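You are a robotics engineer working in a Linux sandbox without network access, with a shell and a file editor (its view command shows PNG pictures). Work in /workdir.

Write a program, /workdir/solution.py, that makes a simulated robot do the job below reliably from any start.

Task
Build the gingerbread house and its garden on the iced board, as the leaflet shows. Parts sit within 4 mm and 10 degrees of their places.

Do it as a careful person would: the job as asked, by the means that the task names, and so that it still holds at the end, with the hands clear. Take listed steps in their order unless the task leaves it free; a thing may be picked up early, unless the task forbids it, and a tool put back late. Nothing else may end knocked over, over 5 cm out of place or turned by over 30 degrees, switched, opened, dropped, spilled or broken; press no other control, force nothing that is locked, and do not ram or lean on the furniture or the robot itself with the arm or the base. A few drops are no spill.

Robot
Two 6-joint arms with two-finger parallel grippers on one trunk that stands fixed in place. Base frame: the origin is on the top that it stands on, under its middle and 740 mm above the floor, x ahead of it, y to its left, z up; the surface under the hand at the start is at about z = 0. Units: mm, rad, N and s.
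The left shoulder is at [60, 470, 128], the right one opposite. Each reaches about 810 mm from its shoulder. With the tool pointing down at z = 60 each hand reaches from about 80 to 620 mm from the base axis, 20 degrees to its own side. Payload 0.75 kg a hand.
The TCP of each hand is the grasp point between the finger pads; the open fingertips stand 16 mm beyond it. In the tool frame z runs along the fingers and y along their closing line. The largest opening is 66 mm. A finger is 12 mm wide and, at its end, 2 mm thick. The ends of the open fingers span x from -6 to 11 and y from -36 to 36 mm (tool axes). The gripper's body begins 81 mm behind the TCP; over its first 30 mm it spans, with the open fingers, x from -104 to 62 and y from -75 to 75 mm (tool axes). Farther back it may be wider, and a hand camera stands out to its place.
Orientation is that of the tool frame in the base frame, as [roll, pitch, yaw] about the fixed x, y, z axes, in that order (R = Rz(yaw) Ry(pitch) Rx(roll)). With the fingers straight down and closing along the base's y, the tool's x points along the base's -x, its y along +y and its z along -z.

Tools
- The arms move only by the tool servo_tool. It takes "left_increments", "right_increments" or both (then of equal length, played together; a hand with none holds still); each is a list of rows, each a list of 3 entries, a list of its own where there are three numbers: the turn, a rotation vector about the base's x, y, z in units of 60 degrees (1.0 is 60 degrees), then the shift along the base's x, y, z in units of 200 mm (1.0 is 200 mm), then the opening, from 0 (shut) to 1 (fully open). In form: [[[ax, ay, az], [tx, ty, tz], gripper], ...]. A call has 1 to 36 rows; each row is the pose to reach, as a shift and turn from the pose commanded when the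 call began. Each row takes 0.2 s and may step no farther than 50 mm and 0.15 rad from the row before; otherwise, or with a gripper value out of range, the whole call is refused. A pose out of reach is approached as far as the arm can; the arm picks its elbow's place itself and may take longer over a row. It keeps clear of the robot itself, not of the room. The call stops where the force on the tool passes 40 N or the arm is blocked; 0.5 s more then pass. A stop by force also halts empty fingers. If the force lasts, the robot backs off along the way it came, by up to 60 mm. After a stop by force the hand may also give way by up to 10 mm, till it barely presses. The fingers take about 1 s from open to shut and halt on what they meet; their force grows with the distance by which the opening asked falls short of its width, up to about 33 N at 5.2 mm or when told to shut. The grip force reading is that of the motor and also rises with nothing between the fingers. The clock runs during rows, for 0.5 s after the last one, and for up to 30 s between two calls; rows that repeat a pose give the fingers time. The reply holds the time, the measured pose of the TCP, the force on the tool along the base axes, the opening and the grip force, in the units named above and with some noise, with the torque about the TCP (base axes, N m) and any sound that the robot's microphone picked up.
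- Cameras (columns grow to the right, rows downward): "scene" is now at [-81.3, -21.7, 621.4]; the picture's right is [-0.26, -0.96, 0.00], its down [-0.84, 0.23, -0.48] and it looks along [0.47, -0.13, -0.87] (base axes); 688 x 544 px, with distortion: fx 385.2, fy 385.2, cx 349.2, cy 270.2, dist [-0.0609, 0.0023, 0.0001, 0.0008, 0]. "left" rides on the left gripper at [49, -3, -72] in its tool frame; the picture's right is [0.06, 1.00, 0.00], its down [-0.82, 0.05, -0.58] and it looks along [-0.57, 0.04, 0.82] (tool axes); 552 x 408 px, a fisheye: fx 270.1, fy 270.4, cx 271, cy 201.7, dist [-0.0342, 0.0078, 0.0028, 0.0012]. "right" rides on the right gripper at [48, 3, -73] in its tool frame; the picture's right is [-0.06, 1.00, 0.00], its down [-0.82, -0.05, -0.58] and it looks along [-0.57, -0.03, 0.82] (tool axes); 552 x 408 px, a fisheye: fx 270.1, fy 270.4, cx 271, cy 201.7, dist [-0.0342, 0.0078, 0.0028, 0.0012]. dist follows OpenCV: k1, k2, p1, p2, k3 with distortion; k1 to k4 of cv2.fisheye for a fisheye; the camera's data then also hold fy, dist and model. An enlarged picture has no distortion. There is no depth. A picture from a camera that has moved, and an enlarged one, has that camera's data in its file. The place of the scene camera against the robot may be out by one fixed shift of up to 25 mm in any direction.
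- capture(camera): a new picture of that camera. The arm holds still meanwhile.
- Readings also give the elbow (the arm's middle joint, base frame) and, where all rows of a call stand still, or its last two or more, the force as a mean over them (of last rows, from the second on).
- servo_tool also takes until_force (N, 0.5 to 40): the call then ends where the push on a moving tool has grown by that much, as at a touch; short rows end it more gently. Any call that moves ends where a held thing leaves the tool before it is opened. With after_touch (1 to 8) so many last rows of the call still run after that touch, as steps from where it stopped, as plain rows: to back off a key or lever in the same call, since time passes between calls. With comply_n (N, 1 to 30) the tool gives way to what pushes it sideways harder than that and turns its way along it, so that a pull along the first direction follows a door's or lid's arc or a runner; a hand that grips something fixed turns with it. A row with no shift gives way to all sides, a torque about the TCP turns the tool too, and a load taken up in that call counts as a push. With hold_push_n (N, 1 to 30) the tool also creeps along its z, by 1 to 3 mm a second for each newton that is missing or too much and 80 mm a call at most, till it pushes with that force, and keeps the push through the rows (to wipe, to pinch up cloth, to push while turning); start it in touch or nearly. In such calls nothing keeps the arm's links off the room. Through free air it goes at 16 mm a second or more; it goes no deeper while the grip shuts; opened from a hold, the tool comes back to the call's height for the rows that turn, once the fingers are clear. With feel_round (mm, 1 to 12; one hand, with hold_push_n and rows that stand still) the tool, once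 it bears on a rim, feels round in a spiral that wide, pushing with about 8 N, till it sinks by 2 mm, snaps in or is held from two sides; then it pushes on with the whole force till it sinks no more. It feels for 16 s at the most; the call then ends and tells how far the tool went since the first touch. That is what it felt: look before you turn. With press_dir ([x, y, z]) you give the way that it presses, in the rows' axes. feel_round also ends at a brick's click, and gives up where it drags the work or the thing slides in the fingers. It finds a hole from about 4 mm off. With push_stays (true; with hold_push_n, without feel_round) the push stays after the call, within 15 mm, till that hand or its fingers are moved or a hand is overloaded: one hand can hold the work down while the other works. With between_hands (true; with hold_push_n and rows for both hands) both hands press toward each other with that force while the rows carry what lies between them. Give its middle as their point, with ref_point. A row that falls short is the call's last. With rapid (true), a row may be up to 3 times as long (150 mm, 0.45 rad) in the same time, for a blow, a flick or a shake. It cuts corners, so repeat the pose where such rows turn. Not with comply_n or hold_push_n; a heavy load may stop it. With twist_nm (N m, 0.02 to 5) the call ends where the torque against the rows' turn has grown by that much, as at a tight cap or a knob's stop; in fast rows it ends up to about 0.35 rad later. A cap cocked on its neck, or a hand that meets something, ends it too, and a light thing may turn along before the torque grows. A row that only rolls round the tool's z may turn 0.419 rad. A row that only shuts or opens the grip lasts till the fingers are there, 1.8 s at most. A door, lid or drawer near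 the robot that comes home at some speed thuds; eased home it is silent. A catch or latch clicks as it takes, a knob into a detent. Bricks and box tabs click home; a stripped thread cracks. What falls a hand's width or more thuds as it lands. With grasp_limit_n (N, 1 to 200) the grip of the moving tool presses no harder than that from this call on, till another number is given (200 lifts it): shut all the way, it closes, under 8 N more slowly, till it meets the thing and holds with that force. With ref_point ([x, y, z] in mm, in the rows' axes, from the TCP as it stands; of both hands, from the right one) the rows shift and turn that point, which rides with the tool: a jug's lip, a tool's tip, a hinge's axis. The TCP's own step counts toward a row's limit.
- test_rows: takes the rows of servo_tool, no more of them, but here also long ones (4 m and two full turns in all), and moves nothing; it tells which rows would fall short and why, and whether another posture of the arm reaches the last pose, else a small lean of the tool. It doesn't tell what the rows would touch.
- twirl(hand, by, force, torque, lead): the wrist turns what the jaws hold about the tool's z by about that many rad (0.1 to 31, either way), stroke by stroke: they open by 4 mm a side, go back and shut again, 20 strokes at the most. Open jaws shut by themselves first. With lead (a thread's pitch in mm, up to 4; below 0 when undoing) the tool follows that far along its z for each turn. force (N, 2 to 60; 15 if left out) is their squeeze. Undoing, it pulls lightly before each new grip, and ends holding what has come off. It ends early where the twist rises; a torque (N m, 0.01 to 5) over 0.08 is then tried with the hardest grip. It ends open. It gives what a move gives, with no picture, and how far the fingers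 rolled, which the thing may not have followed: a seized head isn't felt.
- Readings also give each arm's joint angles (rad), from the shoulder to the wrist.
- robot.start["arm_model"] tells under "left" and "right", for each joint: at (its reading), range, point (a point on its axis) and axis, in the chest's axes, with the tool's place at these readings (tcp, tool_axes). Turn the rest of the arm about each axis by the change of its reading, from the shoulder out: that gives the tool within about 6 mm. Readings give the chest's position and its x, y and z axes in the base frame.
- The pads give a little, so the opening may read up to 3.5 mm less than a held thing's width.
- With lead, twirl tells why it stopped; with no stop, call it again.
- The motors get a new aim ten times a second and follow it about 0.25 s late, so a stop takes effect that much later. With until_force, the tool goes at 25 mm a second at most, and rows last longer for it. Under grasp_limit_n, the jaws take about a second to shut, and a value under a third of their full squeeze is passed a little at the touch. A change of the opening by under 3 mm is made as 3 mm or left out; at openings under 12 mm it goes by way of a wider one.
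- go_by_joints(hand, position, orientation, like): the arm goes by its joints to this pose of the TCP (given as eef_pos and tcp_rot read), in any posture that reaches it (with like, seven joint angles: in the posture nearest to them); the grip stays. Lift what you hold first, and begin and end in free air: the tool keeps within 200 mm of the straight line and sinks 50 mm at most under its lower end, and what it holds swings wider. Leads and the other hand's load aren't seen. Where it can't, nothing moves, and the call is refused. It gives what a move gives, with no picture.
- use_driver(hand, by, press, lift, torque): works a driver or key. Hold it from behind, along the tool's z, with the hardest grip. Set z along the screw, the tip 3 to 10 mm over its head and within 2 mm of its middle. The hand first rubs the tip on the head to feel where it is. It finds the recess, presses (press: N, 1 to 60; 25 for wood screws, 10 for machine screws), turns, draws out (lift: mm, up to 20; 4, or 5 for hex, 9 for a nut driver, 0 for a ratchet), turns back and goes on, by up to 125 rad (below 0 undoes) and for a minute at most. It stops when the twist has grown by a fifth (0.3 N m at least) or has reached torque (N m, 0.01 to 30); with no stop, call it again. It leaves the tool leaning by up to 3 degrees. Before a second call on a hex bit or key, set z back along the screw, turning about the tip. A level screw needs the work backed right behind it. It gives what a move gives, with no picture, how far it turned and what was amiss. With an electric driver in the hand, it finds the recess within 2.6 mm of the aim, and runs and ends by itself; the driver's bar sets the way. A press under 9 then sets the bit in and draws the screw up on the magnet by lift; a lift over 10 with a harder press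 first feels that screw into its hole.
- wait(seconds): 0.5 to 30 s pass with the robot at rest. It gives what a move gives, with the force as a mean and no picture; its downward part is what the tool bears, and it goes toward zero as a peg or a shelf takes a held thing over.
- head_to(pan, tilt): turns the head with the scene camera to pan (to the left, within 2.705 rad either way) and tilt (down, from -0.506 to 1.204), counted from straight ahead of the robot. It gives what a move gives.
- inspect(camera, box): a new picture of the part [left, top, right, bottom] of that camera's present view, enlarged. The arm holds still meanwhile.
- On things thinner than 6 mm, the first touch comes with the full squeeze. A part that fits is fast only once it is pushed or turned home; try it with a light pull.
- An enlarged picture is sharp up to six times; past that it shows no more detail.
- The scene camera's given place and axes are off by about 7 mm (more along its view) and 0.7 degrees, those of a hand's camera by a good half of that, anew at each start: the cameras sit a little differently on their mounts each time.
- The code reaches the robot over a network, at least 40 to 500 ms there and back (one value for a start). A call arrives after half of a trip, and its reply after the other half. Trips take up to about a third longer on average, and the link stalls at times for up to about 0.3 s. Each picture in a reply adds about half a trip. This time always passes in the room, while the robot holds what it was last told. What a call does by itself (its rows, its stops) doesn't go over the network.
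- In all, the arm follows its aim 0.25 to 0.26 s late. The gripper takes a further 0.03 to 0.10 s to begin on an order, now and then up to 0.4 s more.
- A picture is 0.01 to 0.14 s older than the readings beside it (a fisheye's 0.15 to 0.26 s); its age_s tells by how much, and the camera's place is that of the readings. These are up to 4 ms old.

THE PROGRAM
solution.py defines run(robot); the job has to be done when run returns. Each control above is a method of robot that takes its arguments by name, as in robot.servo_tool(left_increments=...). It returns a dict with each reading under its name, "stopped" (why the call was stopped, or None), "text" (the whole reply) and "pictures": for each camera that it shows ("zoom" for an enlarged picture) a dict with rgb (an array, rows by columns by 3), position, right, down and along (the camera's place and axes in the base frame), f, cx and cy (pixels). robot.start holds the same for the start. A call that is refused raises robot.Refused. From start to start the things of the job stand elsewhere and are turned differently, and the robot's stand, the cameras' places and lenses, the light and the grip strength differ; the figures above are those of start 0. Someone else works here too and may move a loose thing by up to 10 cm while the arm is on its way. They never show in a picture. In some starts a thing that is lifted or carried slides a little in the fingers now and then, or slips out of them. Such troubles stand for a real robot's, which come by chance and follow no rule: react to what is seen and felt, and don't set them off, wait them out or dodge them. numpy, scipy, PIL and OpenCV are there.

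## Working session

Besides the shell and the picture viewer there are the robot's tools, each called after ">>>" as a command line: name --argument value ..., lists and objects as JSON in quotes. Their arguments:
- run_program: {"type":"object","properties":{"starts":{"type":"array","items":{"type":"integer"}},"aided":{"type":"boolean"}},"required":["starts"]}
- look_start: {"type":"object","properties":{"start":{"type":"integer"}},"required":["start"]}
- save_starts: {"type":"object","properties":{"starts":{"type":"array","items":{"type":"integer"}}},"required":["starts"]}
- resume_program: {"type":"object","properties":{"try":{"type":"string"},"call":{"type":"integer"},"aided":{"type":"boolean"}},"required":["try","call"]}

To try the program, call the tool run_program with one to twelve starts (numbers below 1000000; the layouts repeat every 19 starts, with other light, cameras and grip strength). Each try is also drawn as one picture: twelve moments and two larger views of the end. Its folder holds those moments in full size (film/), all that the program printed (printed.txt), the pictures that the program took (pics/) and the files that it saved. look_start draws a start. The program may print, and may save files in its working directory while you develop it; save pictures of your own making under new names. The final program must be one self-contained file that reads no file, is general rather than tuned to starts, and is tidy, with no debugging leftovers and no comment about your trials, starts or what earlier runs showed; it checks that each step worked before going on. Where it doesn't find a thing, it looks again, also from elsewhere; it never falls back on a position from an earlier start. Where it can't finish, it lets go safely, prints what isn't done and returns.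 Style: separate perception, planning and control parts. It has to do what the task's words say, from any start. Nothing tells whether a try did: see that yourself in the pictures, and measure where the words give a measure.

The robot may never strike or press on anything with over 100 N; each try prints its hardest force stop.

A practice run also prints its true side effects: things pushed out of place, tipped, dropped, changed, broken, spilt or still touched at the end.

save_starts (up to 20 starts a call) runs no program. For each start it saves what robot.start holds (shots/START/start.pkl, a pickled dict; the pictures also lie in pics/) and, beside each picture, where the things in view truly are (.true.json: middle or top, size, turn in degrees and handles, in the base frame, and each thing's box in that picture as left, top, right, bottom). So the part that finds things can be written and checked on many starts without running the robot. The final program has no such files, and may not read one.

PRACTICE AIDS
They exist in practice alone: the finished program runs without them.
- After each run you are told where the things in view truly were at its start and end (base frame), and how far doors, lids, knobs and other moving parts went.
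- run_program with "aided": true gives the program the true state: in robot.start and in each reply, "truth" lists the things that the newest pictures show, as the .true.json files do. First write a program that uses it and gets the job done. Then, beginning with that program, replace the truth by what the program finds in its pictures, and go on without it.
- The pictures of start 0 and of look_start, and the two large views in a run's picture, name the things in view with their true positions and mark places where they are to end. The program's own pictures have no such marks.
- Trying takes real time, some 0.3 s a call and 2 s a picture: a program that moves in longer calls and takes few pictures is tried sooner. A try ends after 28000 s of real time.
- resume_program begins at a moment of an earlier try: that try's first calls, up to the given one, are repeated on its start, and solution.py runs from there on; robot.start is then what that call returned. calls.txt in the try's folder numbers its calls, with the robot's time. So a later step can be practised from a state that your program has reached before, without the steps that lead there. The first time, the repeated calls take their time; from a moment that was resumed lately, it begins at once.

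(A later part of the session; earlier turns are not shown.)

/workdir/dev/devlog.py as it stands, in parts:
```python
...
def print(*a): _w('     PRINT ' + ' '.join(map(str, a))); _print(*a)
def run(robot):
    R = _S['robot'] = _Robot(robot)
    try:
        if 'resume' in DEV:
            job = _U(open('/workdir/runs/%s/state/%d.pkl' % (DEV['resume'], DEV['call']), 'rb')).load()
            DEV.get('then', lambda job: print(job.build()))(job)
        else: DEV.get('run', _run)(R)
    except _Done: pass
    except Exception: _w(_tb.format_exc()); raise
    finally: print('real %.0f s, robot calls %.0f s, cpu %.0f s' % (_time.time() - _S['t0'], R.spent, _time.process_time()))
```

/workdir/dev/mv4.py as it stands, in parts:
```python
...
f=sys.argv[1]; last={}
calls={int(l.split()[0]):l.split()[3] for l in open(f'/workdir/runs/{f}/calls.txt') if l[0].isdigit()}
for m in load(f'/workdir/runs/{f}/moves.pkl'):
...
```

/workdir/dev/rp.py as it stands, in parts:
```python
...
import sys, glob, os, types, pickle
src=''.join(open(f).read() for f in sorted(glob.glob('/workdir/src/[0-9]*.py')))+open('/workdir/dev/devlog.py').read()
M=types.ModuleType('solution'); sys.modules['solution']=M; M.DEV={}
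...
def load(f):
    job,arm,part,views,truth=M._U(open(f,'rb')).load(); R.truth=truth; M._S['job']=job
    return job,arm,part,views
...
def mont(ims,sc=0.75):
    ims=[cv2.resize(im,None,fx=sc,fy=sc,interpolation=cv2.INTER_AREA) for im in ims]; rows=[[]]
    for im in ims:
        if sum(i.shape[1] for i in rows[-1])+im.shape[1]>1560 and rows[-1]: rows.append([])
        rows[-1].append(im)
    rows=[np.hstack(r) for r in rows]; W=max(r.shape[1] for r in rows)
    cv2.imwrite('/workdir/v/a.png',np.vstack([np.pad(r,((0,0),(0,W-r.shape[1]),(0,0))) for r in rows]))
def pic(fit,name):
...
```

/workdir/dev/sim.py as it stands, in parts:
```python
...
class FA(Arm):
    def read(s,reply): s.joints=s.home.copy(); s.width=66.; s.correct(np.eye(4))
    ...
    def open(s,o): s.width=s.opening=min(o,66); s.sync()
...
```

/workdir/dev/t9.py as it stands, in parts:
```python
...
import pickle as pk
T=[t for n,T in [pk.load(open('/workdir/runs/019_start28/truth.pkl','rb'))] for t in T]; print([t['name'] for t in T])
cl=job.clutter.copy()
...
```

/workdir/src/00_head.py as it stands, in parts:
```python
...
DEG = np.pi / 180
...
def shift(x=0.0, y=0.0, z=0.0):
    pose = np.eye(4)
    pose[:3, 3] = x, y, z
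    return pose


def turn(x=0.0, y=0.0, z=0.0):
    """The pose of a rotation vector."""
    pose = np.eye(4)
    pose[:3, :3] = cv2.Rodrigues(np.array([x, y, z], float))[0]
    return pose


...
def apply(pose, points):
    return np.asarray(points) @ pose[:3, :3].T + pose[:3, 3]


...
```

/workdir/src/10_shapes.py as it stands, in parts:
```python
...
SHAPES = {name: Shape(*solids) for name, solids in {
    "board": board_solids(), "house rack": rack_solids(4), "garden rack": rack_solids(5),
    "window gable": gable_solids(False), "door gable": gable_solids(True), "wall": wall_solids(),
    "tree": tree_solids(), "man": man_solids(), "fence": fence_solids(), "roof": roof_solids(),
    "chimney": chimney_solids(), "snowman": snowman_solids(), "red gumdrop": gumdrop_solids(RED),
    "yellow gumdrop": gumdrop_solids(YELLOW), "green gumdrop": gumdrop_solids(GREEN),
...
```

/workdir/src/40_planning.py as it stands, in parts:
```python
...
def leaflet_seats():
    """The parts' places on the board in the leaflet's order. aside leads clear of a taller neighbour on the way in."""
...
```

>>> run_program --starts '[40,47,48,49,50,51,52,53,54,55]' --aided true

```text
start 40: the program ran to its end; ended at 1250 s after 750 calls; force stops 0; side effects: none; picture: runs/023_start40/film.png
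truly, at the start (base frame, mm): iced cake board middle [194.0, -145.0, 11.0], turned -93.0 degrees; window gable middle [463.0, 84.0, 62.0], turned -84.0 degrees; door gable middle [422.0, 79.0, 62.0], turned -84.0 degrees; gingerbread wall middle [338.0, 70.0, 40.0], turned -84.0 degrees; gingerbread wall middle [380.0, 75.0, 40.0], turned -84.0 degrees; gingerbread roof middle [413.0, 237.0, 10.0], turned -5.0 degrees; gingerbread roof middle [78.0, 129.0, 10.0], turned -86.0 degrees; gingerbread chimney middle [293.0, 258.0, 20.0], turned -70.0 degrees; gingerbread tree middle [459.0, -352.0, 50.0], turned -96.0 degrees; gingerbread tree middle [501.0, -356.0, 50.0], turned -96.0 degrees; gingerbread man middle [418.0, -347.0, 44.0], turned -96.0 degrees; sugar snowman middle [436.0, -206.0, 24.0], turned 97.0 degrees; gingerbread fence middle [334.0, -338.0, 29.0], turned -96.0 degrees; gingerbread fence middle [376.0, -343.0, 29.0], turned -96.0 degrees; red gumdrop middle [182.0, -319.0, 9.0], turned -10.0 degrees; red gumdrop middle [422.0, -58.0, 9.0], turned -92.0 degrees
truly, at the end (base frame, mm): iced cake board middle [213.0, -144.0, 11.0], turned -94.0 degrees; window gable middle [306.0, -150.0, 66.0], turned -93.0 degrees; door gable middle [219.0, -144.0, 66.0], turned -94.0 degrees; gingerbread wall middle [264.0, -103.0, 44.0], turned 176.0 degrees; gingerbread wall middle [259.0, -190.0, 44.0], turned 177.0 degrees; gingerbread roof middle [262.0, -107.0, 98.0], turned -93.0 degrees; gingerbread roof middle [260.0, -187.0, 98.0], turned 87.0 degrees; gingerbread chimney middle [263.0, -147.0, 135.0], turned 87.0 degrees; gingerbread tree middle [269.0, -46.0, 54.0], turned 86.0 degrees; gingerbread tree middle [256.0, -247.0, 54.0], turned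 -94.0 degrees; gingerbread man middle [176.0, -53.0, 48.0], turned -94.0 degrees; sugar snowman middle [166.0, -228.0, 38.0], turned 12.0 degrees; gingerbread fence middle [114.0, -225.0, 33.0], turned -94.0 degrees; gingerbread fence middle [125.0, -49.0, 33.0], turned 86.0 degrees; red gumdrop middle [188.0, -116.0, 23.0], turned -153.0 degrees; red gumdrop middle [186.0, -168.0, 23.0], turned 161.0 degrees
left yellow gumdrop: the yellow gumdrop isn't where it was
The house and its garden are built.
real 2741 s, robot calls 2563 s, cpu 171 s

start 47: the program ran to its end; ended at 1166 s after 759 calls; force stops 0; side effects: none; picture: runs/023_start47/film.png
truly, at the start (base frame, mm): iced cake board middle [209.0, -47.0, 11.0], turned -91.0 degrees; window gable middle [493.0, 217.0, 62.0], turned -97.0 degrees; door gable middle [451.0, 222.0, 62.0], turned -97.0 degrees; gingerbread wall middle [368.0, 232.0, 40.0], turned -97.0 degrees; gingerbread wall middle [409.0, 227.0, 40.0], turned -97.0 degrees; gingerbread roof middle [240.0, 159.0, 10.0], turned -101.0 degrees; gingerbread roof middle [255.0, 323.0, 10.0], turned -114.0 degrees; gingerbread chimney middle [449.0, 370.0, 20.0], turned -7.0 degrees; gingerbread tree middle [460.0, -235.0, 50.0], turned -90.0 degrees; gingerbread tree middle [502.0, -235.0, 50.0], turned -90.0 degrees; gingerbread man middle [418.0, -235.0, 44.0], turned -90.0 degrees; sugar snowman middle [432.0, -24.0, 24.0], turned 88.0 degrees; gingerbread fence middle [334.0, -235.0, 29.0], turned -90.0 degrees; gingerbread fence middle [376.0, -235.0, 29.0], turned -90.0 degrees; red gumdrop middle [354.0, 26.0, 9.0], turned -7.0 degrees; red gumdrop middle [287.0, -302.0, 9.0], turned -14.0 degrees
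truly, at the end (base frame, mm): iced cake board middle [228.0, -37.0, 11.0], turned -95.0 degrees; window gable middle [321.0, -44.0, 66.0], turned 85.0 degrees; door gable middle [234.0, -38.0, 66.0], turned 86.0 degrees; gingerbread wall middle [281.0, 2.0, 44.0], turned 175.0 degrees; gingerbread wall middle [274.0, -85.0, 44.0], turned 175.0 degrees; gingerbread roof middle [275.0, -81.0, 98.0], turned 86.0 degrees; gingerbread roof middle [280.0, -2.0, 98.0], turned -94.0 degrees; gingerbread chimney middle [276.0, -41.0, 135.0], turned -94.0 degrees; gingerbread tree middle [287.0, 59.0, 54.0], turned -94.0 degrees; gingerbread tree middle [269.0, -142.0, 54.0], turned -95.0 degrees; gingerbread man middle [194.0, 55.0, 48.0], turned -95.0 degrees; sugar snowman middle [180.0, -120.0, 38.0], turned -6.0 degrees; gingerbread fence middle [142.0, 59.0, 33.0], turned -95.0 degrees; gingerbread fence middle [127.0, -116.0, 33.0], turned -95.0 degrees; red gumdrop middle [201.0, -59.0, 23.0], turned -19.0 degrees; red gumdrop middle [204.0, -9.0, 23.0], turned -158.0 degrees
The house and its garden are built.
real 2689 s, robot calls 2497 s, cpu 176 s

start 48: the program ran to its end; ended at 1300 s after 690 calls; force stops 0; side effects: none; picture: runs/023_start48/film.png
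truly, at the start (base frame, mm): iced cake board middle [405.0, -33.0, 11.0], turned -89.0 degrees; window gable middle [444.0, 201.0, 62.0], turned -88.0 degrees; door gable middle [402.0, 200.0, 62.0], turned -88.0 degrees; gingerbread wall middle [318.0, 198.0, 40.0], turned -88.0 degrees; gingerbread wall middle [360.0, 199.0, 40.0], turned -88.0 degrees; gingerbread roof middle [175.0, -23.0, 10.0], turned -157.0 degrees; gingerbread roof middle [115.0, 238.0, 10.0], turned -139.0 degrees; gingerbread chimney middle [240.0, 185.0, 20.0], turned -139.0 degrees; gingerbread tree middle [429.0, -246.0, 50.0], turned -89.0 degrees; gingerbread tree middle [471.0, -245.0, 50.0], turned -89.0 degrees; gingerbread man middle [387.0, -246.0, 44.0], turned -89.0 degrees; sugar snowman middle [205.0, -391.0, 24.0], turned 111.0 degrees; gingerbread fence middle [303.0, -247.0, 29.0], turned -89.0 degrees; gingerbread fence middle [345.0, -247.0, 29.0], turned -89.0 degrees; red gumdrop middle [354.0, -376.0, 9.0], turned 85.0 degrees; red gumdrop middle [259.0, -195.0, 9.0], turned -81.0 degrees
truly, at the end (base frame, mm): iced cake board middle [405.0, -32.0, 11.0], turned -89.0 degrees; window gable middle [498.0, -31.0, 66.0], turned -89.0 degrees; door gable middle [411.0, -32.0, 66.0], turned -90.0 degrees; gingerbread wall middle [454.0, 11.0, 44.0], turned 1.0 degrees; gingerbread wall middle [455.0, -75.0, 44.0], turned -179.0 degrees; gingerbread roof middle [454.0, 8.0, 98.0], turned 91.0 degrees; gingerbread roof middle [454.0, -71.0, 98.0], turned -89.0 degrees; gingerbread chimney middle [456.0, -32.0, 135.0], turned -89.0 degrees; gingerbread tree middle [456.0, -133.0, 54.0], turned -90.0 degrees; gingerbread tree middle [455.0, 68.0, 54.0], turned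 -89.0 degrees; gingerbread man middle [362.0, 55.0, 48.0], turned 91.0 degrees; sugar snowman middle [365.0, -121.0, 38.0], turned -125.0 degrees; gingerbread fence middle [310.0, 55.0, 33.0], turned 91.0 degrees; gingerbread fence middle [313.0, -122.0, 33.0], turned -89.0 degrees; red gumdrop middle [379.0, -7.0, 23.0], turned -134.0 degrees; red gumdrop middle [379.0, -59.0, 23.0], turned 5.0 degrees
left tree: the tree didn't go home
The house and its garden are built.
real 2777 s, robot calls 2614 s, cpu 153 s

start 49: the program ran to its end; ended at 1014 s after 658 calls; force stops 0; side effects: none; picture: runs/023_start49/film.png
truly, at the start (base frame, mm): iced cake board middle [383.0, 62.0, 11.0], turned -91.0 degrees; window gable middle [395.0, 284.0, 62.0], turned -111.0 degrees; door gable middle [356.0, 299.0, 62.0], turned -111.0 degrees; gingerbread wall middle [277.0, 329.0, 40.0], turned -111.0 degrees; gingerbread wall middle [316.0, 314.0, 40.0], turned -111.0 degrees; gingerbread roof middle [152.0, 191.0, 10.0], turned 90.0 degrees; gingerbread roof middle [456.0, 466.0, 10.0], turned -89.0 degrees; gingerbread chimney middle [492.0, 298.0, 20.0], turned 82.0 degrees; gingerbread tree middle [443.0, -131.0, 50.0], turned -92.0 degrees; gingerbread tree middle [485.0, -132.0, 50.0], turned -92.0 degrees; gingerbread man middle [401.0, -129.0, 44.0], turned -92.0 degrees; sugar snowman middle [324.0, -220.0, 24.0], turned 75.0 degrees; gingerbread fence middle [317.0, -127.0, 29.0], turned -92.0 degrees; gingerbread fence middle [359.0, -128.0, 29.0], turned -92.0 degrees; red gumdrop middle [487.0, -288.0, 9.0], turned 123.0 degrees; red gumdrop middle [232.0, -91.0, 9.0], turned 124.0 degrees
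truly, at the end (base frame, mm): iced cake board middle [383.0, 62.0, 11.0], turned -91.0 degrees; window gable middle [476.0, 60.0, 66.0], turned -91.0 degrees; door gable middle [388.0, 62.0, 66.0], turned -91.0 degrees; gingerbread wall middle [433.0, 105.0, 44.0], turned 179.0 degrees; gingerbread wall middle [432.0, 17.0, 44.0], turned 179.0 degrees; gingerbread roof middle [432.0, 21.0, 98.0], turned -92.0 degrees; gingerbread roof middle [432.0, 100.0, 98.0], turned -92.0 degrees; gingerbread chimney middle [433.0, 61.0, 135.0], turned -92.0 degrees; gingerbread tree middle [434.0, 161.0, 54.0], turned -91.0 degrees; gingerbread tree middle [432.0, -40.0, 54.0], turned -91.0 degrees; gingerbread man middle [343.0, 149.0, 48.0], turned -92.0 degrees; sugar snowman middle [339.0, -25.0, 38.0], turned -18.0 degrees; gingerbread fence middle [290.0, 151.0, 33.0], turned -91.0 degrees; gingerbread fence middle [288.0, -24.0, 33.0], turned -91.0 degrees; red gumdrop middle [356.0, 36.0, 23.0], turned -174.0 degrees; red gumdrop middle [357.0, 88.0, 23.0], turned -103.0 degrees
man: the man has slid in the fingers
left green gumdrop: the green gumdrop isn't where it was
The house and its garden are built.
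real 2392 s, robot calls 2234 s, cpu 150 s

start 50: the program ran to its end; ended at 1115 s after 644 calls; force stops 0; side effects: none; picture: runs/023_start50/film.png
truly, at the start (base frame, mm): iced cake board middle [392.0, -49.0, 11.0], turned -91.0 degrees; window gable middle [459.0, 187.0, 62.0], turned -100.0 degrees; door gable middle [418.0, 194.0, 62.0], turned -100.0 degrees; gingerbread wall middle [335.0, 208.0, 40.0], turned -100.0 degrees; gingerbread wall middle [377.0, 201.0, 40.0], turned -100.0 degrees; gingerbread roof middle [145.0, 64.0, 10.0], turned -22.0 degrees; gingerbread roof middle [215.0, 294.0, 10.0], turned -6.0 degrees; gingerbread chimney middle [397.0, 393.0, 20.0], turned 42.0 degrees; gingerbread tree middle [428.0, -234.0, 50.0], turned -90.0 degrees; gingerbread tree middle [470.0, -234.0, 50.0], turned -90.0 degrees; gingerbread man middle [386.0, -233.0, 44.0], turned -90.0 degrees; sugar snowman middle [415.0, -300.0, 24.0], turned -89.0 degrees; gingerbread fence middle [302.0, -233.0, 29.0], turned -90.0 degrees; gingerbread fence middle [344.0, -233.0, 29.0], turned -90.0 degrees; red gumdrop middle [127.0, -310.0, 9.0], turned 139.0 degrees; red gumdrop middle [227.0, -96.0, 9.0], turned 157.0 degrees
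truly, at the end (base frame, mm): iced cake board middle [392.0, -49.0, 11.0], turned -91.0 degrees; window gable middle [485.0, -50.0, 66.0], turned -91.0 degrees; door gable middle [398.0, -49.0, 66.0], turned 89.0 degrees; gingerbread wall middle [443.0, -6.0, 44.0], turned 179.0 degrees; gingerbread wall middle [441.0, -94.0, 44.0], turned 179.0 degrees; gingerbread roof middle [440.0, -89.0, 98.0], turned 90.0 degrees; gingerbread roof middle [445.0, -10.0, 98.0], turned -90.0 degrees; gingerbread chimney middle [443.0, -50.0, 135.0], turned -90.0 degrees; gingerbread tree middle [444.0, 52.0, 54.0], turned -91.0 degrees; gingerbread tree middle [441.0, -150.0, 54.0], turned -91.0 degrees; gingerbread man middle [352.0, 40.0, 48.0], turned 89.0 degrees; sugar snowman middle [350.0, -136.0, 38.0], turned 177.0 degrees; gingerbread fence middle [299.0, 41.0, 33.0], turned 90.0 degrees; gingerbread fence middle [298.0, -135.0, 33.0], turned -90.0 degrees; red gumdrop middle [366.0, -23.0, 23.0], turned -38.0 degrees; red gumdrop middle [365.0, -74.0, 23.0], turned -37.0 degrees
The house and its garden are built.
real 2569 s, robot calls 2416 s, cpu 142 s

start 51: the program ran to its end; ended at 1104 s after 670 calls; force stops 0; side effects: none; picture: runs/023_start51/film.png
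truly, at the start (base frame, mm): iced cake board middle [372.0, 70.0, 11.0], turned -91.0 degrees; window gable middle [439.0, 299.0, 62.0], turned -92.0 degrees; door gable middle [397.0, 300.0, 62.0], turned -92.0 degrees; gingerbread wall middle [313.0, 304.0, 40.0], turned -92.0 degrees; gingerbread wall middle [355.0, 302.0, 40.0], turned -92.0 degrees; gingerbread roof middle [88.0, 149.0, 10.0], turned -49.0 degrees; gingerbread roof middle [241.0, 457.0, 10.0], turned -136.0 degrees; gingerbread chimney middle [496.0, 428.0, 20.0], turned -62.0 degrees; gingerbread tree middle [460.0, -135.0, 50.0], turned -90.0 degrees; gingerbread tree middle [502.0, -135.0, 50.0], turned -90.0 degrees; gingerbread man middle [418.0, -135.0, 44.0], turned -90.0 degrees; sugar snowman middle [592.0, -213.0, 24.0], turned -75.0 degrees; gingerbread fence middle [334.0, -135.0, 29.0], turned -90.0 degrees; gingerbread fence middle [376.0, -135.0, 29.0], turned -90.0 degrees; red gumdrop middle [167.0, 49.0, 9.0], turned 136.0 degrees; red gumdrop middle [214.0, -31.0, 9.0], turned 139.0 degrees
truly, at the end (base frame, mm): iced cake board middle [372.0, 71.0, 11.0], turned -91.0 degrees; window gable middle [466.0, 70.0, 66.0], turned -91.0 degrees; door gable middle [378.0, 72.0, 66.0], turned -91.0 degrees; gingerbread wall middle [421.0, 113.0, 44.0], turned 179.0 degrees; gingerbread wall middle [420.0, 26.0, 44.0], turned 179.0 degrees; gingerbread roof middle [421.0, 30.0, 100.0], turned 89.0 degrees; gingerbread roof middle [422.0, 110.0, 98.0], turned 89.0 degrees; gingerbread chimney middle [424.0, 70.0, 135.0], turned 89.0 degrees; gingerbread tree middle [423.0, 171.0, 54.0], turned -90.0 degrees; gingerbread tree middle [421.0, -31.0, 54.0], turned -91.0 degrees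; gingerbread man middle [332.0, 159.0, 48.0], turned -91.0 degrees; sugar snowman middle [330.0, -17.0, 38.0], turned -132.0 degrees; gingerbread fence middle [280.0, 160.0, 33.0], turned -91.0 degrees; gingerbread fence middle [277.0, -16.0, 33.0], turned -91.0 degrees; red gumdrop middle [346.0, 97.0, 23.0], turned -37.0 degrees; red gumdrop middle [345.0, 46.0, 23.0], turned -129.0 degrees
left roof: the roof isn't where it was
The house and its garden are built.
real 2589 s, robot calls 2424 s, cpu 150 s

start 52: the program ran to its end; ended at 1229 s after 729 calls; force stops 0; side effects: none; picture: runs/023_start52/film.png
truly, at the start (base frame, mm): iced cake board middle [313.0, -98.0, 11.0], turned -87.0 degrees; window gable middle [452.0, 150.0, 62.0], turned -84.0 degrees; door gable middle [410.0, 145.0, 62.0], turned -84.0 degrees; gingerbread wall middle [327.0, 136.0, 40.0], turned -84.0 degrees; gingerbread wall middle [368.0, 141.0, 40.0], turned -84.0 degrees; gingerbread roof middle [205.0, 157.0, 10.0], turned 109.0 degrees; gingerbread roof middle [199.0, 307.0, 10.0], turned -177.0 degrees; gingerbread chimney middle [345.0, 245.0, 20.0], turned -146.0 degrees; gingerbread tree middle [410.0, -285.0, 50.0], turned -90.0 degrees; gingerbread tree middle [452.0, -285.0, 50.0], turned -90.0 degrees; gingerbread man middle [368.0, -285.0, 44.0], turned -90.0 degrees; sugar snowman middle [220.0, -350.0, 24.0], turned 44.0 degrees; gingerbread fence middle [284.0, -285.0, 29.0], turned -90.0 degrees; gingerbread fence middle [326.0, -285.0, 29.0], turned -90.0 degrees; red gumdrop middle [109.0, -21.0, 9.0], turned -95.0 degrees; red gumdrop middle [502.0, -328.0, 9.0], turned 136.0 degrees
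truly, at the end (base frame, mm): iced cake board middle [313.0, -98.0, 11.0], turned -87.0 degrees; window gable middle [405.0, -94.0, 66.0], turned -87.0 degrees; door gable middle [319.0, -98.0, 66.0], turned 93.0 degrees; gingerbread wall middle [361.0, -53.0, 44.0], turned 3.0 degrees; gingerbread wall middle [364.0, -138.0, 44.0], turned -177.0 degrees; gingerbread roof middle [360.0, -57.0, 98.0], turned 92.0 degrees; gingerbread roof middle [364.0, -136.0, 98.0], turned 92.0 degrees; gingerbread chimney middle [363.0, -96.0, 135.0], turned 92.0 degrees; gingerbread tree middle [357.0, 6.0, 54.0], turned 93.0 degrees; gingerbread tree middle [367.0, -196.0, 54.0], turned -87.0 degrees; gingerbread man middle [267.0, -13.0, 48.0], turned -87.0 degrees; sugar snowman middle [275.0, -188.0, 38.0], turned 175.0 degrees; gingerbread fence middle [223.0, -191.0, 33.0], turned 93.0 degrees; gingerbread fence middle [215.0, -15.0, 33.0], turned -87.0 degrees; red gumdrop middle [288.0, -125.0, 23.0], turned 119.0 degrees; red gumdrop middle [286.0, -74.0, 23.0], turned 43.0 degrees
left fence: the fence has slid in the fingers
right fence: the fence has slid in the fingers
The house and its garden are built.
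real 2755 s, robot calls 2572 s, cpu 172 s

start 53: the program ran to its end; ended at 1182 s after 641 calls; force stops 0; side effects: none; picture: runs/023_start53/film.png
truly, at the start (base frame, mm): iced cake board middle [387.0, -86.0, 11.0], turned -84.0 degrees; window gable middle [443.0, 169.0, 62.0], turned -86.0 degrees; door gable middle [401.0, 166.0, 62.0], turned -86.0 degrees; gingerbread wall middle [317.0, 160.0, 40.0], turned -86.0 degrees; gingerbread wall middle [359.0, 163.0, 40.0], turned -86.0 degrees; gingerbread roof middle [128.0, 25.0, 10.0], turned -168.0 degrees; gingerbread roof middle [140.0, 261.0, 10.0], turned 81.0 degrees; gingerbread chimney middle [351.0, 296.0, 20.0], turned -77.0 degrees; gingerbread tree middle [445.0, -323.0, 50.0], turned -90.0 degrees; gingerbread tree middle [487.0, -323.0, 50.0], turned -90.0 degrees; gingerbread man middle [403.0, -323.0, 44.0], turned -90.0 degrees; sugar snowman middle [548.0, -361.0, 24.0], turned 43.0 degrees; gingerbread fence middle [319.0, -323.0, 29.0], turned -90.0 degrees; gingerbread fence middle [361.0, -323.0, 29.0], turned -90.0 degrees; red gumdrop middle [166.0, -160.0, 9.0], turned 41.0 degrees; red gumdrop middle [475.0, -450.0, 9.0], turned 59.0 degrees
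truly, at the end (base frame, mm): iced cake board middle [387.0, -87.0, 11.0], turned -84.0 degrees; window gable middle [481.0, -77.0, 66.0], turned -84.0 degrees; door gable middle [394.0, -86.0, 66.0], turned -84.0 degrees; gingerbread wall middle [432.0, -39.0, 44.0], turned 6.0 degrees; gingerbread wall middle [440.0, -124.0, 44.0], turned -174.0 degrees; gingerbread roof middle [441.0, -121.0, 98.0], turned -84.0 degrees; gingerbread roof middle [433.0, -43.0, 98.0], turned -84.0 degrees; gingerbread chimney middle [438.0, -82.0, 135.0], turned 96.0 degrees; gingerbread tree middle [426.0, 19.0, 54.0], turned 96.0 degrees; gingerbread tree middle [446.0, -182.0, 54.0], turned -85.0 degrees; gingerbread man middle [337.0, -4.0, 48.0], turned -84.0 degrees; sugar snowman middle [354.0, -177.0, 38.0], turned -38.0 degrees; gingerbread fence middle [302.0, -183.0, 33.0], turned -84.0 degrees; gingerbread fence middle [284.0, -8.0, 33.0], turned 96.0 degrees; red gumdrop middle [358.0, -63.0, 23.0], turned -149.0 degrees; red gumdrop middle [364.0, -115.0, 23.0], turned -164.0 degrees
The house and its garden are built.
real 2570 s, robot calls 2413 s, cpu 145 s

start 54: the program ran to its end; ended at 1064 s after 652 calls; force stops 0; side effects: none; picture: runs/023_start54/film.png
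truly, at the start (base frame, mm): iced cake board middle [370.0, -85.0, 11.0], turned -90.0 degrees; window gable middle [502.0, 160.0, 62.0], turned -94.0 degrees; door gable middle [460.0, 163.0, 62.0], turned -94.0 degrees; gingerbread wall middle [376.0, 169.0, 40.0], turned -94.0 degrees; gingerbread wall middle [418.0, 166.0, 40.0], turned -94.0 degrees; gingerbread roof middle [172.0, 34.0, 10.0], turned 157.0 degrees; gingerbread roof middle [239.0, 291.0, 10.0], turned -140.0 degrees; gingerbread chimney middle [643.0, 181.0, 20.0], turned -176.0 degrees; gingerbread tree middle [444.0, -302.0, 50.0], turned -92.0 degrees; gingerbread tree middle [486.0, -304.0, 50.0], turned -92.0 degrees; gingerbread man middle [402.0, -300.0, 44.0], turned -92.0 degrees; sugar snowman middle [185.0, -184.0, 24.0], turned 1.0 degrees; gingerbread fence middle [318.0, -297.0, 29.0], turned -92.0 degrees; gingerbread fence middle [360.0, -299.0, 29.0], turned -92.0 degrees; red gumdrop middle [278.0, -332.0, 9.0], turned -92.0 degrees; red gumdrop middle [189.0, -75.0, 9.0], turned -2.0 degrees
truly, at the end (base frame, mm): iced cake board middle [370.0, -85.0, 11.0], turned -90.0 degrees; window gable middle [463.0, -84.0, 66.0], turned -90.0 degrees; door gable middle [376.0, -85.0, 66.0], turned -90.0 degrees; gingerbread wall middle [419.0, -42.0, 44.0], turned 180.0 degrees; gingerbread wall middle [419.0, -129.0, 44.0], turned 180.0 degrees; gingerbread roof middle [421.0, -124.0, 98.0], turned -89.0 degrees; gingerbread roof middle [419.0, -45.0, 98.0], turned -89.0 degrees; gingerbread chimney middle [421.0, -85.0, 135.0], turned 91.0 degrees; gingerbread tree middle [419.0, 15.0, 54.0], turned 90.0 degrees; gingerbread tree middle [420.0, -186.0, 54.0], turned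 -91.0 degrees; gingerbread man middle [329.0, 4.0, 48.0], turned -90.0 degrees; sugar snowman middle [327.0, -174.0, 38.0], turned 170.0 degrees; gingerbread fence middle [275.0, -172.0, 33.0], turned -90.0 degrees; gingerbread fence middle [276.0, 3.0, 33.0], turned 90.0 degrees; red gumdrop middle [343.0, -112.0, 23.0], turned 174.0 degrees; red gumdrop middle [343.0, -59.0, 23.0], turned -120.0 degrees
snowman: the snowman isn't where it was
The house and its garden are built.
real 2515 s, robot calls 2362 s, cpu 141 s

start 55: the program ran to its end; ended at 1369 s after 687 calls; force stops 0; side effects: none; picture: runs/023_start55/film.png
truly, at the start (base frame, mm): iced cake board middle [366.0, -23.0, 11.0], turned -90.0 degrees; window gable middle [504.0, 224.0, 62.0], turned -92.0 degrees; door gable middle [462.0, 225.0, 62.0], turned -92.0 degrees; gingerbread wall middle [378.0, 228.0, 40.0], turned -92.0 degrees; gingerbread wall middle [420.0, 227.0, 40.0], turned -92.0 degrees; gingerbread roof middle [168.0, 203.0, 10.0], turned 119.0 degrees; gingerbread roof middle [213.0, 350.0, 10.0], turned 63.0 degrees; gingerbread chimney middle [412.0, 393.0, 20.0], turned -94.0 degrees; gingerbread tree middle [458.0, -250.0, 50.0], turned -83.0 degrees; gingerbread tree middle [499.0, -244.0, 50.0], turned -83.0 degrees; gingerbread man middle [416.0, -255.0, 44.0], turned -83.0 degrees; sugar snowman middle [201.0, -114.0, 24.0], turned 30.0 degrees; gingerbread fence middle [333.0, -266.0, 29.0], turned -83.0 degrees; gingerbread fence middle [374.0, -260.0, 29.0], turned -83.0 degrees; red gumdrop middle [59.0, -214.0, 9.0], turned 25.0 degrees; red gumdrop middle [358.0, -341.0, 9.0], turned 4.0 degrees
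truly, at the end (base frame, mm): iced cake board middle [366.0, -23.0, 11.0], turned -90.0 degrees; window gable middle [459.0, -25.0, 66.0], turned -91.0 degrees; door gable middle [371.0, -23.0, 66.0], turned -91.0 degrees; gingerbread wall middle [414.0, 20.0, 44.0], turned 180.0 degrees; gingerbread wall middle [414.0, -66.0, 44.0], turned 0.0 degrees; gingerbread roof middle [416.0, 16.0, 98.0], turned 89.0 degrees; gingerbread roof middle [415.0, -64.0, 98.0], turned -91.0 degrees; gingerbread chimney middle [418.0, -24.0, 135.0], turned 89.0 degrees; gingerbread tree middle [418.0, 76.0, 54.0], turned -90.0 degrees; gingerbread tree middle [414.0, -126.0, 54.0], turned -91.0 degrees; gingerbread man middle [324.0, 65.0, 48.0], turned 89.0 degrees; sugar snowman middle [323.0, -110.0, 38.0], turned -147.0 degrees; gingerbread fence middle [271.0, -109.0, 33.0], turned -90.0 degrees; gingerbread fence middle [273.0, 67.0, 33.0], turned 90.0 degrees; red gumdrop middle [339.0, 3.0, 23.0], turned -147.0 degrees; red gumdrop middle [338.0, -48.0, 23.0], turned 4.0 degrees
door gable: the door gable has slid in the fingers
The house and its garden are built.
real 2796 s, robot calls 2627 s, cpu 156 s
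```

```bash
cd /workdir; ls runs/023_start47 runs/023_start47/film dev; tail -3 runs/023_start47/printed.txt; ls runs/023_start47/pics | tail -4
```

```text
dev:
an2.py
an3.py
an4.py
armdata.pkl
armdata.py
armfit.py
armfit2.py
cal_board.py
cal_finger.py
cal_parts.py
calib.py
devlog.py
drops.py
ed.py
fake.py
handeye.pkl
hyst.py
keepout.pkl
kin0.py
lib0.py
load.py
mv.py
mv2.py
mv3.py
mv4.py
mv5.py
mv6.py
parked.py
probe.py
probe2.py
probe3.py
probe4.py
rect.py
rp.py
sim.py
survey.py
surveyfit.pkl
t1.py
t10.py
t11.py
t2.py
t20.py
t21.py
t22.py
t23.py
t24.py
t25.py
t26.py
t27.py
t28.py
t3.py
t4.py
t5.py
t6.py
t7.py
t8.py
t9.py
tr.py
world0.py

runs/023_start47:
calls.txt
film
film.png
fits
log.txt
moves.pkl
pics
printed.txt
shots
solution.py
state
truth.pkl

runs/023_start47/film:
00_0s.png
01_34s.png
02_72s.png
03_129s.png
04_186s.png
05_270s.png
06_382s.png
07_529s.png
08_686s.png
09_858s.png
10_1010s.png
11_1166s.png
The house and its garden are built.
real 2689 s, robot calls 2497 s, cpu 176 s
815_zoom.json
815_zoom.png
816_zoom.json
816_zoom.png
```

```bash
cd /workdir; cat > dev/chk.py <<'E'
# chk.py <run glob>: errors of the last true poses against the seats, and a montage of the end pictures
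import sys, glob, pickle, numpy as np, cv2, re
sys.path.insert(0, '/workdir')
src = ''.join(open(f).read() for f in sorted(glob.glob('/workdir/src/[0-9]*.py'))); exec(src)
ims = []
for run in sorted(glob.glob('/workdir/runs/' + sys.argv[1])):
    T = []
    try:
        f = open(run + '/truth.pkl', 'rb')
        while True: T.append(pickle.load(f))
    except (EOFError, FileNotFoundError): pass
    out = []
    for seat in leaflet_seats() if T else []:
        for n, things in T[::-1]:
            b = [t for t in things if 'board' in t['name']]
            if not b: continue
            B = shift(*b[0]['centre'][:2]) @ turn(z=b[0].get('turned', b[0].get('turn', 0)) * DEG)
            c = apply(B @ seat.pose, SHAPES[seat.name].centre)
            near = [t for t in things if t['name'].endswith(seat.name) and np.linalg.norm(t['centre'] - c) < 20]
            if near:
                e = (near[0]['centre'] - c); out.append((np.linalg.norm(e - (0, 0, .7)), near[0]['tilt'], seat.label)); break
        else: out.append((99, 0, seat.label))
    if out: print(run.split('/')[-1], ' | '.join('%s %.1f' % (l, e) for e, t, l in sorted(out)[::-1][:4]), 'tilt', max(t for e, t, l in out if 'roof' not in l))
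    im = cv2.imread(run + '/film.png'); 
    log = open(run + '/calls.txt').read()
    pics = sorted(glob.glob(run + '/pics/*_zoom.png'), key=lambda p: int(p.split('/')[-1].split('_')[0]))[-40:]
    def score(p):
        h = cv2.cvtColor(cv2.imread(p), cv2.COLOR_BGR2HSV); m = (h[..., 0] > 92) & (h[..., 0] < 115) & (h[..., 1] > 35) & (h[..., 2] > 110)
        edge = m[:4].any() or m[-4:].any() or m[:, :4].mean() > .02 or m[:, -4:].mean() > .02
        return (not edge) * (m.mean() > .06)
    p = next((p for p in pics[::-1] if score(p)), pics[-1]); im = cv2.imread(p); im = cv2.resize(im, (380, int(380 * im.shape[0] / im.shape[1])), interpolation=cv2.INTER_AREA)
    tile = np.zeros((400, 380, 3), np.uint8); tile[:min(400, len(im))] = im[:400]
    cv2.putText(tile, run.split('start')[-1] + ' ' + p.split('/')[-1][:3], (4, 18), 0, .6, (0, 255, 255), 2); ims.append(tile)
ims += [ims[0] * 0] * (-len(ims) % 4)
cv2.imwrite('/workdir/v/a.png', np.vstack([np.hstack(ims[i:i + 4]) for i in range(0, len(ims), 4)]))
E
python - <<'E'
import pickle
f=open('/workdir/runs/023_start47/truth.pkl','rb'); print(pickle.load(f)[1][0])
E
python dev/chk.py '023_*'
```

```text
{'name': 'iced cake board', 'centre': [209.0, -47.0, 11.0], 'size': [264.0, 230.0, 22.0], 'yaw': -91.0, 'tilt': 0, 'foot_top_z': [0.0, 22.0]}
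023_start40 window gable 99.0 | snowman 99.0 | right yellow gumdrop 99.0 | right tree 99.0 tilt 0
023_start47 window gable 99.0 | snowman 99.0 | right yellow gumdrop 99.0 | right tree 99.0 tilt 0
023_start48 window gable 99.0 | snowman 99.0 | right yellow gumdrop 99.0 | right tree 99.0 tilt 0
023_start49 window gable 99.0 | snowman 99.0 | right yellow gumdrop 99.0 | right tree 99.0 tilt 1
023_start50 window gable 99.0 | snowman 99.0 | right yellow gumdrop 99.0 | right tree 99.0 tilt 0
023_start51 window gable 99.0 | snowman 99.0 | right yellow gumdrop 99.0 | right tree 99.0 tilt 0
023_start52 window gable 99.0 | snowman 99.0 | right yellow gumdrop 99.0 | right tree 99.0 tilt 0
023_start53 window gable 99.0 | snowman 99.0 | right yellow gumdrop 99.0 | right tree 99.0 tilt 0
023_start54 window gable 99.0 | snowman 99.0 | right yellow gumdrop 99.0 | right tree 99.0 tilt 1
023_start55 window gable 99.0 | snowman 99.0 | right yellow gumdrop 99.0 | right tree 99.0 tilt 0
```

View /workdir/v/a.png

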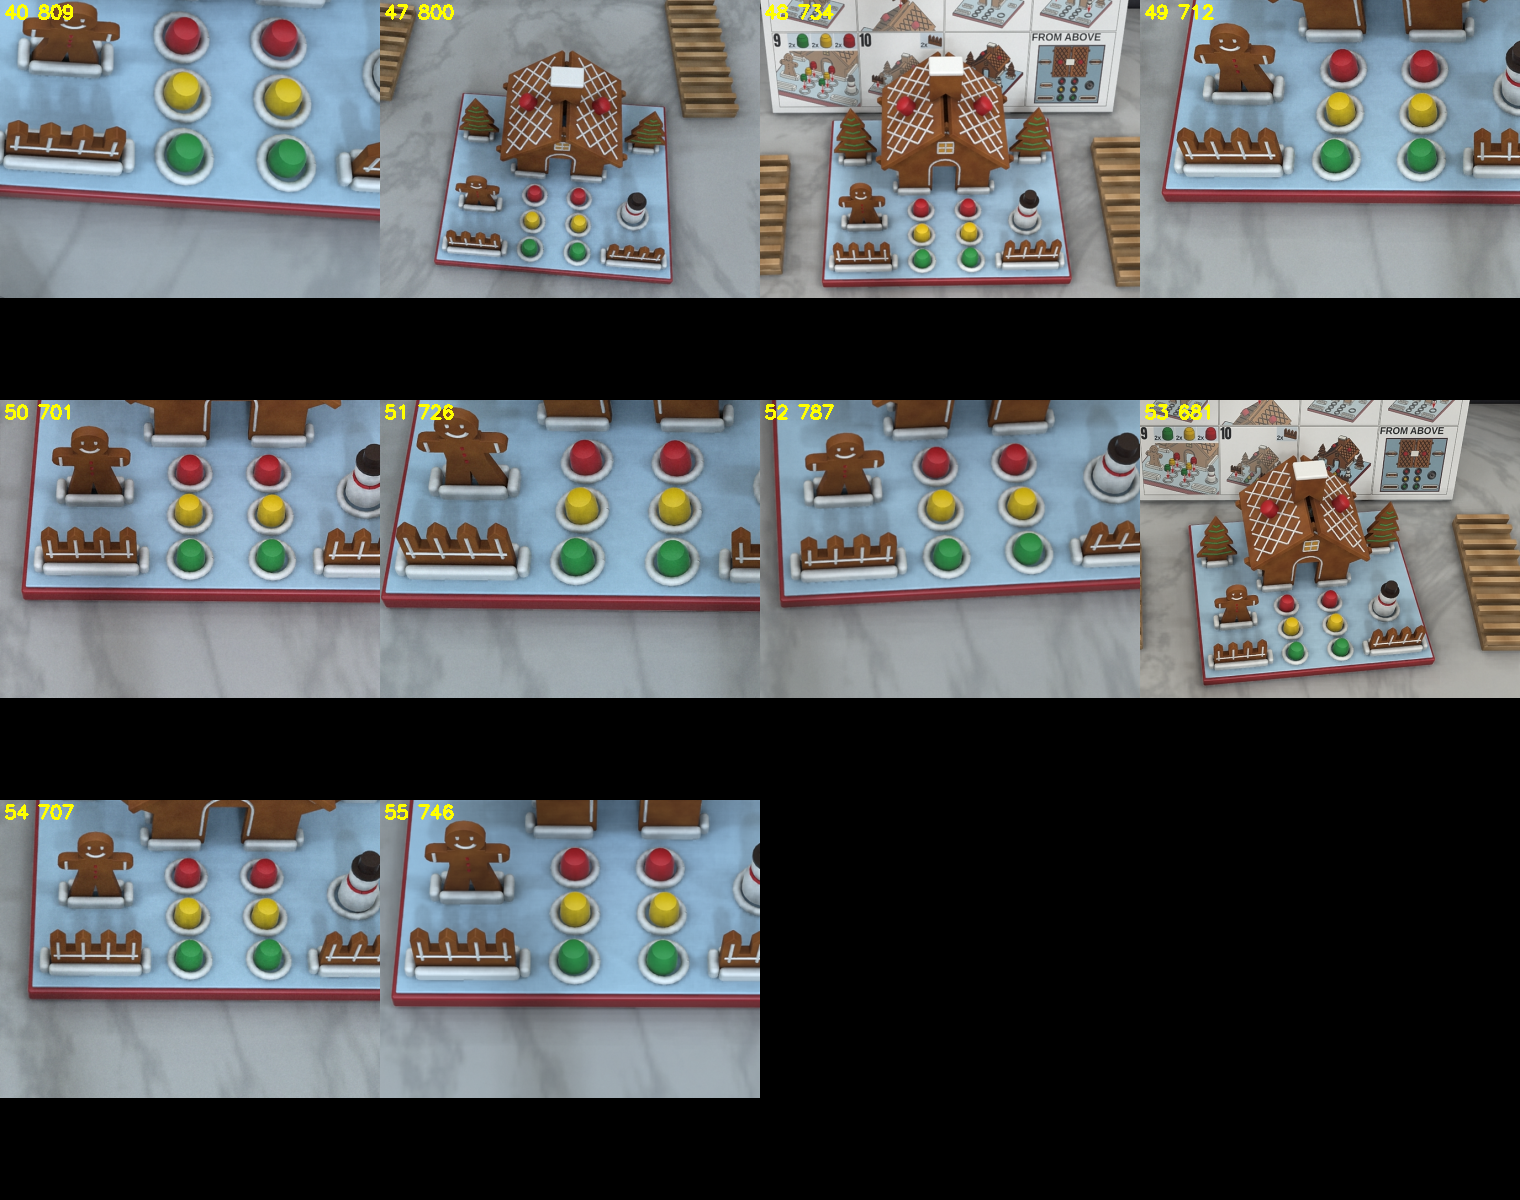

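```bash
cd /workdir; sed -i "s/b\[0\].get('turned', b\[0\].get('turn', 0))/b[0]['yaw']/" dev/chk.py; python dev/chk.py '023_*'
```

```text
023_start40 right yellow gumdrop 99.0 | right green gumdrop 99.0 | left yellow gumdrop 99.0 | left green gumdrop 99.0 tilt 0
023_start47 right yellow gumdrop 99.0 | right green gumdrop 99.0 | left yellow gumdrop 99.0 | left green gumdrop 99.0 tilt 0
023_start48 right yellow gumdrop 99.0 | right green gumdrop 99.0 | left yellow gumdrop 99.0 | left green gumdrop 99.0 tilt 0
023_start49 right yellow gumdrop 99.0 | right green gumdrop 99.0 | left yellow gumdrop 99.0 | left green gumdrop 99.0 tilt 1
023_start50 right yellow gumdrop 99.0 | right green gumdrop 99.0 | left yellow gumdrop 99.0 | left green gumdrop 99.0 tilt 0
023_start51 right yellow gumdrop 99.0 | right green gumdrop 99.0 | left yellow gumdrop 99.0 | left green gumdrop 99.0 tilt 0
023_start52 right yellow gumdrop 99.0 | right green gumdrop 99.0 | left yellow gumdrop 99.0 | left green gumdrop 99.0 tilt 0
023_start53 right yellow gumdrop 99.0 | right green gumdrop 99.0 | left yellow gumdrop 99.0 | left green gumdrop 99.0 tilt 0
023_start54 right yellow gumdrop 99.0 | right green gumdrop 99.0 | left yellow gumdrop 99.0 | left green gumdrop 99.0 tilt 1
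023_start55 right yellow gumdrop 99.0 | right green gumdrop 99.0 | left yellow gumdrop 99.0 | left green gumdrop 99.0 tilt 0
```

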